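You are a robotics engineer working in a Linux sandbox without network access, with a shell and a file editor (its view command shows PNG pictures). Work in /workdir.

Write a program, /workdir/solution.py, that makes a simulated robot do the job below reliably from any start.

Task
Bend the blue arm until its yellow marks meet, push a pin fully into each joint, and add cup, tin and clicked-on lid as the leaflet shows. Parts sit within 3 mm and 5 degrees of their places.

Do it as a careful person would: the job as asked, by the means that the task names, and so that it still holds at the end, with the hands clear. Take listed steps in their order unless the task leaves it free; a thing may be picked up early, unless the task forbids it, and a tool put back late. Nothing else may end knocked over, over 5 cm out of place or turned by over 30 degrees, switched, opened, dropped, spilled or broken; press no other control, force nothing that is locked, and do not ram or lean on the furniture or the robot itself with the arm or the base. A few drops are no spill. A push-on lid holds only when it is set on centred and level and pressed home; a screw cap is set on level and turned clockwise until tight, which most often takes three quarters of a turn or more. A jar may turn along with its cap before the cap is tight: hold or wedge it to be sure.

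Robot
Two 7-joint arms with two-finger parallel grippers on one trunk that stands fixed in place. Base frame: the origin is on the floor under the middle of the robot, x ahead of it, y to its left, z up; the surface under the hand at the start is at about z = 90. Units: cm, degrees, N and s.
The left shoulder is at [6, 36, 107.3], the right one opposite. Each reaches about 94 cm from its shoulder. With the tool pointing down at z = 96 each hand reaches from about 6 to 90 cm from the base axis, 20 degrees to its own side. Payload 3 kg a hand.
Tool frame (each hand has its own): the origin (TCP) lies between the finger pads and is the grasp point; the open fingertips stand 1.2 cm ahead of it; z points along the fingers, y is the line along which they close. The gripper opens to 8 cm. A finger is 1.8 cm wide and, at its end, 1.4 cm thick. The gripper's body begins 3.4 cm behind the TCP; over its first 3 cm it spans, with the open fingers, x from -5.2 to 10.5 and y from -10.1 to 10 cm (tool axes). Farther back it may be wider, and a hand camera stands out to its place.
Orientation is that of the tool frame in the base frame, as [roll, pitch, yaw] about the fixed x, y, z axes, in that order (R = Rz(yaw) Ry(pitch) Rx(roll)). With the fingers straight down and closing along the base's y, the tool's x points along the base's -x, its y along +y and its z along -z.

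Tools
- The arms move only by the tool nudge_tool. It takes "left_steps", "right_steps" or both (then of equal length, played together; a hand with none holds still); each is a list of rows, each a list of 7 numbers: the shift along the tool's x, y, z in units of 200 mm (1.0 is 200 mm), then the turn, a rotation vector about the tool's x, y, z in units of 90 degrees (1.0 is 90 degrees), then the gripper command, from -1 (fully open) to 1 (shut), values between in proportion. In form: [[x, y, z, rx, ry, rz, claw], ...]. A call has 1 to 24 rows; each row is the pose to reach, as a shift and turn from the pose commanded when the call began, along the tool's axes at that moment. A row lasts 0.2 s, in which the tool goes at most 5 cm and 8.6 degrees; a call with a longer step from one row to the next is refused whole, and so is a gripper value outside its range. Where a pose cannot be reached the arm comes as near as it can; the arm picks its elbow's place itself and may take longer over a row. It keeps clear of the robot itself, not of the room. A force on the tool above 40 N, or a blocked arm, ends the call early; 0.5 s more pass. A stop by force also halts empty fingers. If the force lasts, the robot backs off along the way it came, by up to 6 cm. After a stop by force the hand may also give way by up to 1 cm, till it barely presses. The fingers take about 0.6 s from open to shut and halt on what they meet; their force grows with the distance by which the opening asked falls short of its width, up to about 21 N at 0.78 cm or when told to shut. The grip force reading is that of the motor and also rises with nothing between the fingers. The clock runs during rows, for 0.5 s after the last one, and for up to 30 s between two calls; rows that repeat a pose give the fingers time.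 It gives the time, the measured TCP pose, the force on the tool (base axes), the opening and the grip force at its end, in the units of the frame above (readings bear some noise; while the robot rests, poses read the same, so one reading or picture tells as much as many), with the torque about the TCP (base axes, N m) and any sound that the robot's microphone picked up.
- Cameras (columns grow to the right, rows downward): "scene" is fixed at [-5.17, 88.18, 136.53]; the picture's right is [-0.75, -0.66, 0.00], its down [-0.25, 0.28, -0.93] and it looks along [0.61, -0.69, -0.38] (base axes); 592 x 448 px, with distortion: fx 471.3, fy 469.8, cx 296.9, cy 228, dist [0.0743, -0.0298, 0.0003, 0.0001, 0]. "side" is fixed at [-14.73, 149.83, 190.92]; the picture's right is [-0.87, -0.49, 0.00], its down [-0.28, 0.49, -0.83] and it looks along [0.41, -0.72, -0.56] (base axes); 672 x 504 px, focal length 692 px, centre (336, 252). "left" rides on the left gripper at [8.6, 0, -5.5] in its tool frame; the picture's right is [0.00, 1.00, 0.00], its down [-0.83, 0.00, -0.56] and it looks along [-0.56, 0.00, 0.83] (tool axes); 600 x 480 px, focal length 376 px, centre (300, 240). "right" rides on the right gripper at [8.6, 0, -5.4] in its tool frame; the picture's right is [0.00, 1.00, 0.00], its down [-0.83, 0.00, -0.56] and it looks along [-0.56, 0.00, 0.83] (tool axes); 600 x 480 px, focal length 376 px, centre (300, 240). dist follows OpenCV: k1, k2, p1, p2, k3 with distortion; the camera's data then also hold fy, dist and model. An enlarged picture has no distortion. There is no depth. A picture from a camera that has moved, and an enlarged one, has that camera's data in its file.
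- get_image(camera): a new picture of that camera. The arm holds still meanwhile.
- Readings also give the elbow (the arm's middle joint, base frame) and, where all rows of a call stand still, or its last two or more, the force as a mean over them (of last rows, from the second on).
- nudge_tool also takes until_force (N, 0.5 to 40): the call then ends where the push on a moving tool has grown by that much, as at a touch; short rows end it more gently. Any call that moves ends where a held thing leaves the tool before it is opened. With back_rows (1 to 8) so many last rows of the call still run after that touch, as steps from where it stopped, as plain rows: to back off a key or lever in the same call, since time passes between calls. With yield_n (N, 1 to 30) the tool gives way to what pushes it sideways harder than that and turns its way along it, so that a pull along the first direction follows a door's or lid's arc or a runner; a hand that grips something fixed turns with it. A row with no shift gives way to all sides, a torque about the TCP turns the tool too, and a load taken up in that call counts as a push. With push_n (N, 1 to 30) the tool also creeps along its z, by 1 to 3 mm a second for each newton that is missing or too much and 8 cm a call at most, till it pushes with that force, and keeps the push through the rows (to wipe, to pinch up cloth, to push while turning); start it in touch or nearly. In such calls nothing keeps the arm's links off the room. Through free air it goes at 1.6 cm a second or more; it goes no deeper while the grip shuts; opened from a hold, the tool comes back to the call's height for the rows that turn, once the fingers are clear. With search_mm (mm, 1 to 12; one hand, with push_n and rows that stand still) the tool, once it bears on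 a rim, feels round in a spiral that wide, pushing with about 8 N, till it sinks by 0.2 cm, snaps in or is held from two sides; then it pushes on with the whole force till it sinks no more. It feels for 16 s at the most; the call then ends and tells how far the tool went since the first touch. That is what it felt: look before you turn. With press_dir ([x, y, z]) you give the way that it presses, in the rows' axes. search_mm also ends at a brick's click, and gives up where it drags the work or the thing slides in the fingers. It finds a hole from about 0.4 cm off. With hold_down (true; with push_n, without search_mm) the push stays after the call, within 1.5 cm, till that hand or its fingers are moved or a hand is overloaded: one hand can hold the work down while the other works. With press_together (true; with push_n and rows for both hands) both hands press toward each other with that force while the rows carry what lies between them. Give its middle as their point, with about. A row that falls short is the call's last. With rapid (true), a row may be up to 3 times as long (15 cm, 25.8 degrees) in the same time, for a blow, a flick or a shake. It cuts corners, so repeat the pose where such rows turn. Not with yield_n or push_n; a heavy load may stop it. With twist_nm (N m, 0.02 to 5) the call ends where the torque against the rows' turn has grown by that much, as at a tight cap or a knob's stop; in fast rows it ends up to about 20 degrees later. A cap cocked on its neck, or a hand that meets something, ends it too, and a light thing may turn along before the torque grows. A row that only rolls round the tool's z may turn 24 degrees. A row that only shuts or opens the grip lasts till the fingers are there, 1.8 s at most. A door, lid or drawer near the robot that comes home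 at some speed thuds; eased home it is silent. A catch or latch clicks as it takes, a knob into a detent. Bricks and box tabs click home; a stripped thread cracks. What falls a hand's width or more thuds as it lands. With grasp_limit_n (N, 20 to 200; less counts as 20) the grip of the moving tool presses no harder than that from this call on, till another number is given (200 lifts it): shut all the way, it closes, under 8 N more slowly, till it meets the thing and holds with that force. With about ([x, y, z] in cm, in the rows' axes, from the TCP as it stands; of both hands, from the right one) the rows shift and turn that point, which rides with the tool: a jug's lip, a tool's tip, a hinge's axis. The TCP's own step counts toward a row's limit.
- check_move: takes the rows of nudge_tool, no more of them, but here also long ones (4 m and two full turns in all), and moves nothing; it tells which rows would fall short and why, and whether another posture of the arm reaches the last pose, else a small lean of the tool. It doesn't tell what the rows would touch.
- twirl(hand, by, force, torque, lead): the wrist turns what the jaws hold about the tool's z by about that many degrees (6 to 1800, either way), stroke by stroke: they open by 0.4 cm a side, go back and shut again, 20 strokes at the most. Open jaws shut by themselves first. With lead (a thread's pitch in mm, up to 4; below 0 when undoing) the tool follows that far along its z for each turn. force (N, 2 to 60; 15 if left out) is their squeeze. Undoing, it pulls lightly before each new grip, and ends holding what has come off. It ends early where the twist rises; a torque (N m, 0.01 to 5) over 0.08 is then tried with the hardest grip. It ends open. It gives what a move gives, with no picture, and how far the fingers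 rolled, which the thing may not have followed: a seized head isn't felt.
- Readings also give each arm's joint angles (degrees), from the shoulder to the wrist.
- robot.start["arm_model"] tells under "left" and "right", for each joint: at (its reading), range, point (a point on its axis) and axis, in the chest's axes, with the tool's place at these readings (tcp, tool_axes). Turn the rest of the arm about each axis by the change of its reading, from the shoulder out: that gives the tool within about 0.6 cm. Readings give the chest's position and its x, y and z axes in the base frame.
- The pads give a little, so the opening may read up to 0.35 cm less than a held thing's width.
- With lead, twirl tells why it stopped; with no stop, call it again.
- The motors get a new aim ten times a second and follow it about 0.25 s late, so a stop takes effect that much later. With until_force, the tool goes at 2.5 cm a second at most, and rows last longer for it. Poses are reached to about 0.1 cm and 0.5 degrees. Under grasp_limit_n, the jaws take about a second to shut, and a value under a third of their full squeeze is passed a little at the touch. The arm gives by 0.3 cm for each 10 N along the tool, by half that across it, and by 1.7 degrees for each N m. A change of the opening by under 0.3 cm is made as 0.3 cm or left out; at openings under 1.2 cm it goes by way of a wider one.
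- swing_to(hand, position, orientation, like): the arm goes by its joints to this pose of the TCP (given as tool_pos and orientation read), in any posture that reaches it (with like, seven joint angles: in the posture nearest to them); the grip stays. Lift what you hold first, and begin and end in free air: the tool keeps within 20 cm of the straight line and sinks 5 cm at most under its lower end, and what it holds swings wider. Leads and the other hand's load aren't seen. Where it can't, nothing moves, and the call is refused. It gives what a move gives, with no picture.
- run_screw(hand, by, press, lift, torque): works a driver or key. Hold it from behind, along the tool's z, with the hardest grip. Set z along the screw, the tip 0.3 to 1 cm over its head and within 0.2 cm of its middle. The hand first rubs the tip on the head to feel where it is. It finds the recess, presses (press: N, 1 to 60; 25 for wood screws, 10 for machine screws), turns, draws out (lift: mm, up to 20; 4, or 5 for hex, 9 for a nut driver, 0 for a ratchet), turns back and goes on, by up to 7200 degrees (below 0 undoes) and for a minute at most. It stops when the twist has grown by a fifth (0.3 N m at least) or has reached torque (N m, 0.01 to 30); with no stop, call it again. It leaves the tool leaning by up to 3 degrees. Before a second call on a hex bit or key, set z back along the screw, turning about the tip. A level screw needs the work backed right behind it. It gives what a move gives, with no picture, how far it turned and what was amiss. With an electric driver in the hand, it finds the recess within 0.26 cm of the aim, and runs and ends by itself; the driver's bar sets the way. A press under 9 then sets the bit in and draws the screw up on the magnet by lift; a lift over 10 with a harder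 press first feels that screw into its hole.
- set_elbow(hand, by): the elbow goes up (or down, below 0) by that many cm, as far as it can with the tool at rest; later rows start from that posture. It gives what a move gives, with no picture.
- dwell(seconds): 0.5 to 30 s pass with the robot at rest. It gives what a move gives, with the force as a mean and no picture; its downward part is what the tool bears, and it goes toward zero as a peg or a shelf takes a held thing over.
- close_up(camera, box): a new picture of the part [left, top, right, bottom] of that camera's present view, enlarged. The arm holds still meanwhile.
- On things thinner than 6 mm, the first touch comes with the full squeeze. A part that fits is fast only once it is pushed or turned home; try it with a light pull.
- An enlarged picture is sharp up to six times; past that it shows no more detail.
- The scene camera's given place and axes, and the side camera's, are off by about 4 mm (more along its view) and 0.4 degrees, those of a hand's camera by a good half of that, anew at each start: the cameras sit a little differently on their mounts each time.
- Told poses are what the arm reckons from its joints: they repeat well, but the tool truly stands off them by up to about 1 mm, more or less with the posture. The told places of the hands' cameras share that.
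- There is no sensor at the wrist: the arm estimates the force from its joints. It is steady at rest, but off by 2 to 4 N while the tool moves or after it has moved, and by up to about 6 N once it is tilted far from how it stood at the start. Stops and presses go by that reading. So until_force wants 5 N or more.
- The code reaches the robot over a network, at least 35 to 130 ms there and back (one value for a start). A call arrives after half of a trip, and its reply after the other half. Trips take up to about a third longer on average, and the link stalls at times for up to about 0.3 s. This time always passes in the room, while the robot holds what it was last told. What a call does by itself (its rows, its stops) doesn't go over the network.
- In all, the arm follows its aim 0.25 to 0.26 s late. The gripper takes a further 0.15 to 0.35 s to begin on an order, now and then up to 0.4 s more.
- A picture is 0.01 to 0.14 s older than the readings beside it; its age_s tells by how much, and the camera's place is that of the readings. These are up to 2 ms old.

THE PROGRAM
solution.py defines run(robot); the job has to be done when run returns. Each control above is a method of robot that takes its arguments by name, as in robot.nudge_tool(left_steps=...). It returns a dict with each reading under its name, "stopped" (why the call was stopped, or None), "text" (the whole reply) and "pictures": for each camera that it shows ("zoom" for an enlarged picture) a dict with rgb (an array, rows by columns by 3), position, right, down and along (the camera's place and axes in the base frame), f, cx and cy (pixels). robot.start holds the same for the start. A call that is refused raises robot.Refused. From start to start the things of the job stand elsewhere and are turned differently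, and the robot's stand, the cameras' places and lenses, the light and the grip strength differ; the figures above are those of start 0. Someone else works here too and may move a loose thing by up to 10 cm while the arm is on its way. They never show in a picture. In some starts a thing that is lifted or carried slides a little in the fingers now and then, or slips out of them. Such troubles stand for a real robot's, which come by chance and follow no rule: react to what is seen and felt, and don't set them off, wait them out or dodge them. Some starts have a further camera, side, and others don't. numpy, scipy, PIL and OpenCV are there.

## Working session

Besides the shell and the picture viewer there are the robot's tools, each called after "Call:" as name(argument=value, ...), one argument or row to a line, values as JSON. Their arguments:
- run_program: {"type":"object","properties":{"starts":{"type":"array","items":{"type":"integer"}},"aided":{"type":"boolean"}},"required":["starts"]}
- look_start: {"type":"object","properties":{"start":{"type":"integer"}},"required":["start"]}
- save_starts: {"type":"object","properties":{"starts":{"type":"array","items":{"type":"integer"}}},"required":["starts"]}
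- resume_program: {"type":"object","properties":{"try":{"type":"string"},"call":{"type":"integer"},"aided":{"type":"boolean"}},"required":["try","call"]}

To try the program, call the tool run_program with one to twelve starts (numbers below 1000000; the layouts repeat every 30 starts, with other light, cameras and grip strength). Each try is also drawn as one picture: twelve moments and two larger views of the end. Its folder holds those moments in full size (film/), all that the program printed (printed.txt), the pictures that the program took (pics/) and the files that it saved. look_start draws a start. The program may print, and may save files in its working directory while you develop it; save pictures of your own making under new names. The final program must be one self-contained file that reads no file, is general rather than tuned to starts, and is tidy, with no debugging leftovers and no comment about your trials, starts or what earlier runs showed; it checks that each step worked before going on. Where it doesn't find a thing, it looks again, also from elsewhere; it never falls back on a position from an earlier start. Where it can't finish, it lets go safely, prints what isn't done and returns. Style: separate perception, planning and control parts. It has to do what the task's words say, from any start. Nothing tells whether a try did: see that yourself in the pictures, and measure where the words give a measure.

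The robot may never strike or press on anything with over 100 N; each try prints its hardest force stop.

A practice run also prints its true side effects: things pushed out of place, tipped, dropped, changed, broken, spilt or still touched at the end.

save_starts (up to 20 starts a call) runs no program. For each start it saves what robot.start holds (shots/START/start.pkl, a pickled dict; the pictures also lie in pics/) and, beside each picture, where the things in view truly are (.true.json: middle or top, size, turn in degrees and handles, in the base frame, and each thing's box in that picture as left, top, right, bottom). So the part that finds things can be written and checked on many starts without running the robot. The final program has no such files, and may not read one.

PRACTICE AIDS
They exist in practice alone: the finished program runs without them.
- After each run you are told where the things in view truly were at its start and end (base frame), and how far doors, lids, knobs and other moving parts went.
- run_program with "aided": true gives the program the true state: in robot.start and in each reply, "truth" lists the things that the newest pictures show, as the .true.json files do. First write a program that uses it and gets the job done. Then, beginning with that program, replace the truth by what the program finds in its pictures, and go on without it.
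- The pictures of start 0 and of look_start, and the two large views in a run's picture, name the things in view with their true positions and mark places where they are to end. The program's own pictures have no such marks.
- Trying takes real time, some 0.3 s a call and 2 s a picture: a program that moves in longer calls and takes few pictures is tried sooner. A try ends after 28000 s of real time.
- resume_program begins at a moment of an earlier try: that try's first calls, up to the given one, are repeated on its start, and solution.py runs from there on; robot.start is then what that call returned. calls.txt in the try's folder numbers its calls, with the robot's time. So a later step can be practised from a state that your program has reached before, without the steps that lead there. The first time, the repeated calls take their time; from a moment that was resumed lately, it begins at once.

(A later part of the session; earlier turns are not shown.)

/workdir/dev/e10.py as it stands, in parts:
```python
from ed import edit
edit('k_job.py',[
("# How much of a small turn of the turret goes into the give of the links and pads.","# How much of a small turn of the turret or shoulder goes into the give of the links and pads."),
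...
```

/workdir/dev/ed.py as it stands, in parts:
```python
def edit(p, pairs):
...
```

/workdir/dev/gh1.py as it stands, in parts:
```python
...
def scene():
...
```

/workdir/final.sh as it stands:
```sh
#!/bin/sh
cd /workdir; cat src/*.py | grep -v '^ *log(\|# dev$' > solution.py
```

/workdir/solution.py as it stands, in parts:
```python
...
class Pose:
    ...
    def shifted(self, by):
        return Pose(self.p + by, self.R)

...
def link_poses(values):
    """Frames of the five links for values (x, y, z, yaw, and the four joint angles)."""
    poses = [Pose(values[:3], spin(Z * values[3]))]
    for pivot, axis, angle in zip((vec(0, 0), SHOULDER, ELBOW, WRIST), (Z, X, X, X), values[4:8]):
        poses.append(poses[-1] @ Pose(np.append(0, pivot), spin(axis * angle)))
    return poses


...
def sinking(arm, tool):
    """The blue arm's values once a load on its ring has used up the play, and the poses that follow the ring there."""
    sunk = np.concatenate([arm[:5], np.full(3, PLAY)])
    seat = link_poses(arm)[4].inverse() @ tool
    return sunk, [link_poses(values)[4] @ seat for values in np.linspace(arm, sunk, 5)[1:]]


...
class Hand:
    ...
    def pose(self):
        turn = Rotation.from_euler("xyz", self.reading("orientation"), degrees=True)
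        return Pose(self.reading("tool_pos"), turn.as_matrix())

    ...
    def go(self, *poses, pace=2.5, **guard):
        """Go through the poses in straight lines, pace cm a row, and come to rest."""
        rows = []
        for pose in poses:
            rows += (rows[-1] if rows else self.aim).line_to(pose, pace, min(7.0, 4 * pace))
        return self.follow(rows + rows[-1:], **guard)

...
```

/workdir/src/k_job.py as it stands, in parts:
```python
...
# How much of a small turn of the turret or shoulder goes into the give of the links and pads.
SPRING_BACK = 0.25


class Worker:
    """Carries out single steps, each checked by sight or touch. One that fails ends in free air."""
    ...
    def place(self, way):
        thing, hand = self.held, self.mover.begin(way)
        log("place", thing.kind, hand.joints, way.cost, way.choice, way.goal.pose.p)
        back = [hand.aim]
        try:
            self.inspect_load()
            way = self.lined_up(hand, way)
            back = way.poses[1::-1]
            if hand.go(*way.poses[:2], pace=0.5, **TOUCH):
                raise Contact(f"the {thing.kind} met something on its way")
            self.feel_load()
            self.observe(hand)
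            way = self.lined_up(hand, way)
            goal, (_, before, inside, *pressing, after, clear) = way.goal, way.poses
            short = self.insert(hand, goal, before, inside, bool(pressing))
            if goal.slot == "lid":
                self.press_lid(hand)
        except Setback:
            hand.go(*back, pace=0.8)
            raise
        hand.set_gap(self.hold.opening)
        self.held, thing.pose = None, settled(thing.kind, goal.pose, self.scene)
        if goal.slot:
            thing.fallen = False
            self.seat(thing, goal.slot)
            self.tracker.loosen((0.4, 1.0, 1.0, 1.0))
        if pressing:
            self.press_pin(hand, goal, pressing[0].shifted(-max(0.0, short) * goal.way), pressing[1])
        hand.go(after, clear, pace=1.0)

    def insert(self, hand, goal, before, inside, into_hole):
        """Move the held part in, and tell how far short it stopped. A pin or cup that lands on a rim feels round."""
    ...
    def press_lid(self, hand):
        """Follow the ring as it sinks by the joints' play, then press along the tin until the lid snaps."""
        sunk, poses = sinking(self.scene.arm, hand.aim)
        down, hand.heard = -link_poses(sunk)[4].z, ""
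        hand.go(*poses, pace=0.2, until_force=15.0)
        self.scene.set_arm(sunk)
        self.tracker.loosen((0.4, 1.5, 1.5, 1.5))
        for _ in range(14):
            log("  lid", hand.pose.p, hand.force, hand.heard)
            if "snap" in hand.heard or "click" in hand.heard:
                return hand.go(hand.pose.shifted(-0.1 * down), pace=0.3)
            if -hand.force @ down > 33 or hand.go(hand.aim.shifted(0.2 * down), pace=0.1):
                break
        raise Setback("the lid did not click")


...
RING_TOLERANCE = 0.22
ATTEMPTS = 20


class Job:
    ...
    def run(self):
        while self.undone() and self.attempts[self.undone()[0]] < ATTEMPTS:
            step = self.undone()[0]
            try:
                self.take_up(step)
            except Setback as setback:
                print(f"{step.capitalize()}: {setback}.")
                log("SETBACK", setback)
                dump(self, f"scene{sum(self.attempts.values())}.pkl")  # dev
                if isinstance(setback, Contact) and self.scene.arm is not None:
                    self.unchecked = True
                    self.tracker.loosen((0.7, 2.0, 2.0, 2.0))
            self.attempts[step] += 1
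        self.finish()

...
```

View /tmp/m1.png

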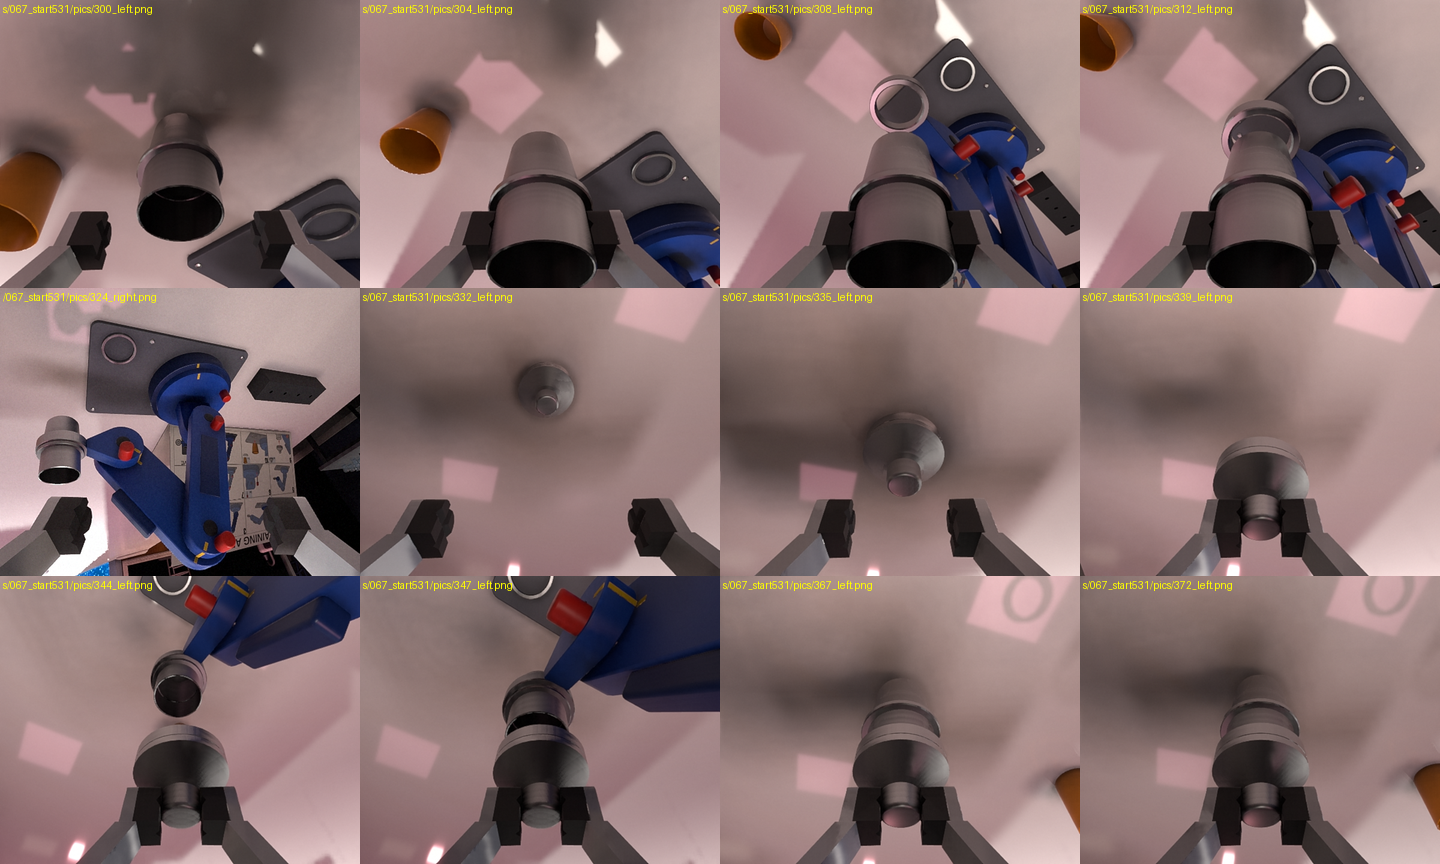

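```bash
cd /workdir/dev; python3 - <<'EOF'
from ed import edit
edit('k_job.py',[
("""            short = self.insert(hand, goal, before, inside, bool(pressing))
""","""            hand.heard = ""
            short = self.insert(hand, goal, before, inside, bool(pressing))
"""),
('''        """Follow the ring as it sinks by the joints' play, then press along the tin until the lid snaps."""
        sunk, poses = sinking(self.scene.arm, hand.aim)
        down, hand.heard = -link_poses(sunk)[4].z, ""
''','''        """Follow the ring as it sinks by the joints' play, then press along the tin until the lid snaps.

        A lid that has taken the full force without a sound is left there too, as it would lift the tin out.
        """
        sunk, poses = sinking(self.scene.arm, hand.aim)
        down, stopped = -link_poses(sunk)[4].z, False
'''),
("""        for _ in range(14):
""","""        for _ in range(18):
"""),
("""            if "snap" in hand.heard or "click" in hand.heard:
                return hand.go(hand.pose.shifted(-0.1 * down), pace=0.3)
            if -hand.force @ down > 33 or hand.go(hand.aim.shifted(0.2 * down), pace=0.1):
                break
""","""            if "snap" in hand.heard or stopped or -hand.force @ down > LID_FORCE:
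                return hand.go(hand.pose.shifted(-0.1 * down), pace=0.3)
            stopped = hand.go(hand.aim.shifted(0.2 * down), pace=0.1)
"""),
("""SPRING_BACK = 0.25
""","""SPRING_BACK = 0.25
# The most that the lid is pressed with, well above what its snap takes.
LID_FORCE = 30.0
"""),
("""ATTEMPTS = 20
""","""# How often a step is attempted, and for how many attempts one that ends in a contact counts.
ATTEMPTS, CONTACT_WEIGHT = 20, 3
"""),
("""                if isinstance(setback, Contact) and self.scene.arm is not None:
                    self.unchecked = True
""","""                if isinstance(setback, Contact) and self.scene.arm is not None:
                    self.attempts[step] += CONTACT_WEIGHT - 1
                    self.unchecked = True
"""),
])
EOF
cd ..; sh final.sh; awk 'length>120' solution.py; python3 -c "import solution"; cp solution.py dev/solution_068.py; diff dev/solution_067.py solution.py | grep '^[<>]' | wc -l; sh build.sh; sed -i 's/if "snap" in hand.heard or stopped/if stopped/' solution.py; grep -n "if stopped or -hand" solution.py
```

```text
21
2560:            if stopped or -hand.force @ down > LID_FORCE:
```

Call:
run_program(
  starts=[532],
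)

```text
start 532: the program ran to its end; ended at 729 s after 409 calls; force stops 0; side effects: none; picture: runs/068_start532/film.png
truly, at the start (base frame, cm): red locking pin middle [46.7, 35.0, 90.8], turned 159.0 degrees; red locking pin middle [41.4, 7.6, 90.8], turned 154.0 degrees; red locking pin middle [66.5, 27.8, 90.8], turned 153.0 degrees; red locking pin middle [46.2, 25.1, 90.8], turned -36.0 degrees; small shaker tin middle [63.6, -29.2, 93.5], turned -125.0 degrees; small orange cup middle [72.2, -30.6, 92.6], turned 81.0 degrees; small shaker lid middle [46.7, -18.2, 91.7], turned 124.0 degrees; blue upper arm middle [65.6, 7.4, 105.8], turned to 30.0 degrees (shut -30.0, open 45.0); blue wrist middle [75.9, -10.6, 105.1], turned to 45.0 degrees (shut -45.0, open 75.0); blue turret middle [64.0, 13.8, 96.9], turned to 30.0 degrees (shut -45.0, open 60.0); blue forearm middle [74.1, -2.6, 108.7], turned to -60.0 degrees (shut -90.0, open 15.0); pin holder middle [60.0, 36.0, 92.0], turned -90.0 degrees; leaflet middle [92.0, 28.5, 103.3], turned -71.0 degrees
truly, at the end (base frame, cm): red locking pin middle [62.0, -0.4, 106.8], turned -89.0 degrees; red locking pin middle [62.1, 13.8, 102.4], turned -91.0 degrees; red locking pin middle [62.1, 8.3, 118.2], turned -92.0 degrees; red locking pin middle [60.6, 18.2, 94.1], turned 56.0 degrees; small shaker tin middle [62.2, -7.0, 104.9], turned -95.0 degrees; small orange cup middle [57.7, 0.0, 93.4], turned 35.0 degrees; small shaker lid middle [62.2, -7.1, 109.3], turned 125.0 degrees
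truly, parts that move: blue upper arm turns from -30 (shut) to 45 (open) degrees: 30 at the start, -0.3 to 30.1 on the way, 0.2 at the end; blue wrist turns from -45 (shut) to 75 (open) degrees: 45 at the start, -0.2 to 45.1 on the way, 0.1 at the end; blue turret turns from -45 (shut) to 60 (open) degrees: 30 at the start, -0.2 to 30.6 on the way, -0.2 at the end; blue forearm turns from -90 (shut) to 15 (open) degrees: -60 at the start, -60 to 5.1 on the way, -0 at the end
Done.
```

```bash
cd /workdir; cp dev/solution_068.py solution.py; grep -A34 "^place lid" runs/068_start532/log.txt | grep "  lid\|HEARD\|rider lid\|rider tin" | cut -c1-90
```

```text
  lid [62.85 -7.67 108.67] [-1.40 -0.50 1.60] 
  lid [62.84 -7.67 108.55] [-1.40 -0.40 2.40] 
  lid [62.84 -7.62 108.36] [-1.80 -0.90 3.90] 
  lid [62.83 -7.61 108.25] [-2.60 -3.00 6.30] 
  lid [62.83 -7.59 108.12] [-1.70 -2.60 8.00] 
  lid [62.85 -7.58 108.05] [-1.90 -3.10 9.70] 
  HEARD (heard: snap)
  lid [62.86 -7.55 107.95] [-2.10 -4.70 11.50] heard: snap
  lid [62.82 -7.59 107.89] [-2.50 -5.40 13.50] heard: snap
  lid [62.83 -7.60 107.85] [-2.40 -5.40 15.30] heard: snap
  lid [62.90 -7.58 107.77] [-1.50 -7.20 16.90] heard: snap
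  lid [62.90 -7.59 107.73] [-2.50 -7.50 20.30] heard: snap
  lid [62.89 -7.56 107.68] [-2.30 -9.10 23.30] heard: snap
  lid [62.94 -7.55 107.65] [-3.90 -10.30 25.00] heard: snap
  lid [62.96 -7.56 107.63] [-2.20 -10.70 27.60] heard: snap
  lid [63.00 -7.55 107.59] [-3.10 -11.40 29.80] heard: snap
  rider tin 0.06 0.69 61
  rider lid -0.05 0.82 162
```

```bash
cd /workdir; sh final.sh; cmp solution.py dev/solution_068.py && echo same; grep -n "log(\|# dev\|dump(\|open(" solution.py | grep -v "np.log\|still_open"; grep -n '"snap"' solution.py
```

```text
same
2533:            if "snap" in hand.heard or stopped or -hand.force @ down > LID_FORCE:
```

Call:
run_program(
  starts=[533],
)

```text
start 533: the program ran to its end; ended at 859 s after 459 calls; force stops 0; side effects: none; picture: runs/069_start533/film.png
truly, at the start (base frame, cm): red locking pin middle [79.8, -28.6, 90.8], turned -127.0 degrees; red locking pin middle [68.6, -7.0, 90.8], turned -145.0 degrees; red locking pin middle [47.0, -8.7, 90.8], turned -126.0 degrees; red locking pin middle [46.1, -31.6, 90.8], turned -128.0 degrees; small shaker tin middle [68.5, -54.5, 93.5], turned -25.0 degrees; small orange cup middle [52.4, -71.2, 92.6], turned 129.0 degrees; small shaker lid middle [57.0, -63.0, 91.7], turned 77.0 degrees; pin holder middle [60.0, -4.0, 92.0], turned -90.0 degrees; blue turret middle [64.0, -26.2, 96.9], turned to 30.0 degrees (shut -45.0, open 60.0); blue upper arm middle [65.6, -32.6, 105.8], turned to 30.0 degrees (shut -30.0, open 45.0); leaflet middle [90.9, 0.3, 103.3], turned -86.0 degrees; blue forearm middle [74.1, -42.6, 108.7], turned to -60.0 degrees (shut -90.0, open 15.0); blue wrist middle [75.9, -50.6, 105.1], turned to 45.0 degrees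 (shut -45.0, open 75.0)
truly, at the end (base frame, cm): red locking pin middle [62.1, -40.3, 106.8], turned -90.0 degrees; red locking pin middle [62.2, -31.7, 118.2], turned -91.0 degrees; red locking pin middle [60.6, -21.8, 94.1], turned 50.0 degrees; red locking pin middle [62.1, -26.2, 102.4], turned -91.0 degrees; small shaker tin middle [62.3, -47.0, 104.9], turned -20.0 degrees; small orange cup middle [57.8, -39.9, 93.4], turned 128.0 degrees; small shaker lid middle [62.3, -47.1, 109.3], turned 96.0 degrees; blue wrist middle [62.2, -41.7, 104.9], turned to 0.3 degrees (shut -45.0, open 75.0); blue forearm middle [64.6, -36.4, 111.0], turned to 0.2 degrees (shut -90.0, open 15.0); blue upper arm middle [62.2, -29.4, 108.3], turned to 0.1 degrees (shut -30.0, open 45.0)
truly, parts that move: blue turret turns from -45 (shut) to 60 (open) degrees: 30 at the start, -0.8 to 30.1 on the way, 0.1 at the end; blue upper arm turns from -30 (shut) to 45 (open) degrees: 30 at the start, 0 to 30.1 on the way, 0.1 at the end; blue forearm turns from -90 (shut) to 15 (open) degrees: -60 at the start, -60 to 4.6 on the way, 0.2 at the end; blue wrist turns from -45 (shut) to 75 (open) degrees: 45 at the start, -0.2 to 45 on the way, 0.3 at the end
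Done.
```

View /workdir/runs/069_start533/film.png

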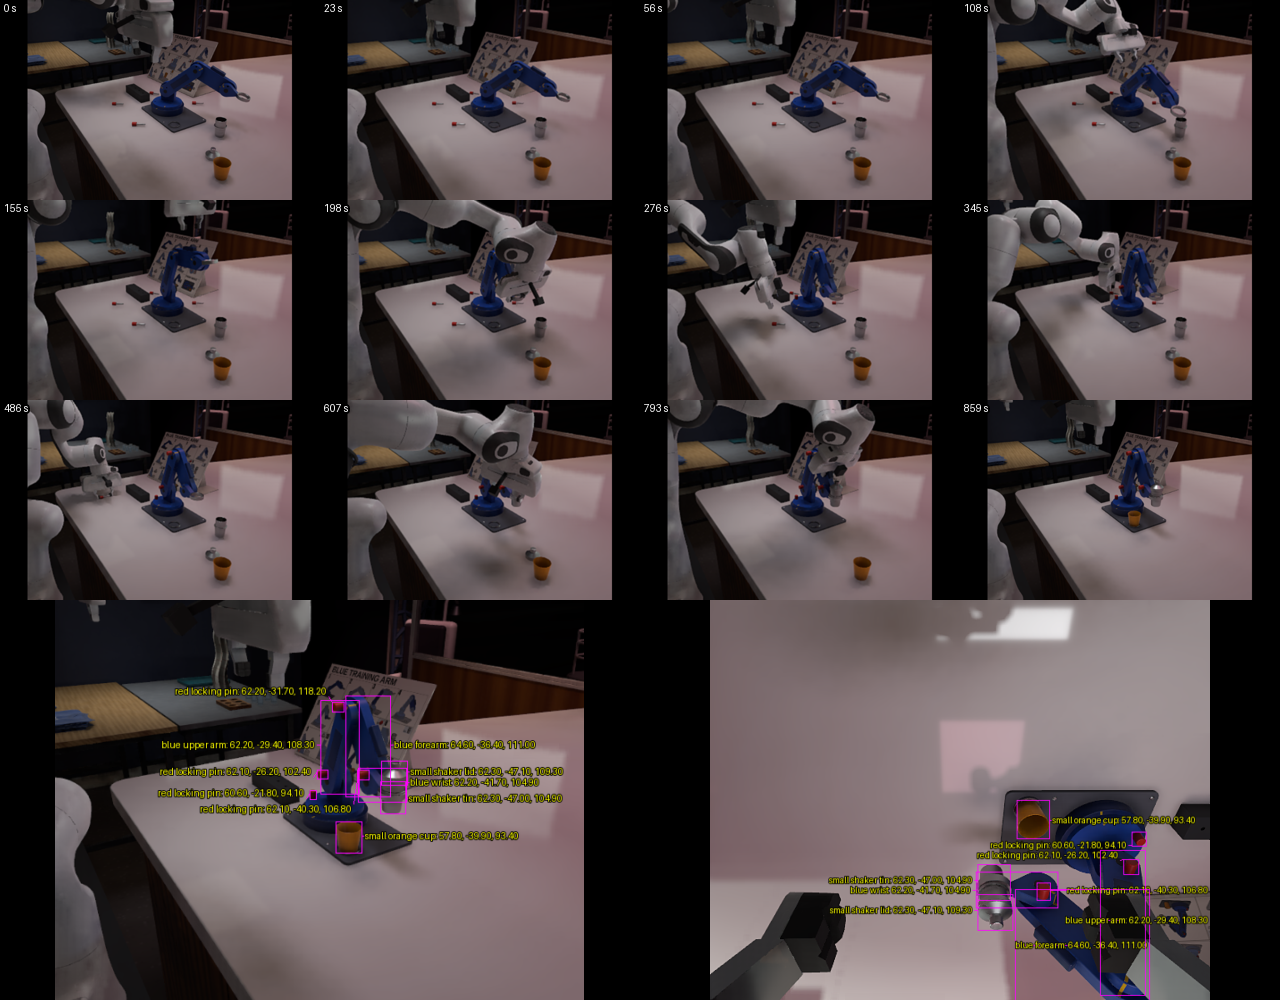

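```bash
cd /workdir; cmp solution.py runs/069_start533/solution.py && echo same
```

```text
same
```

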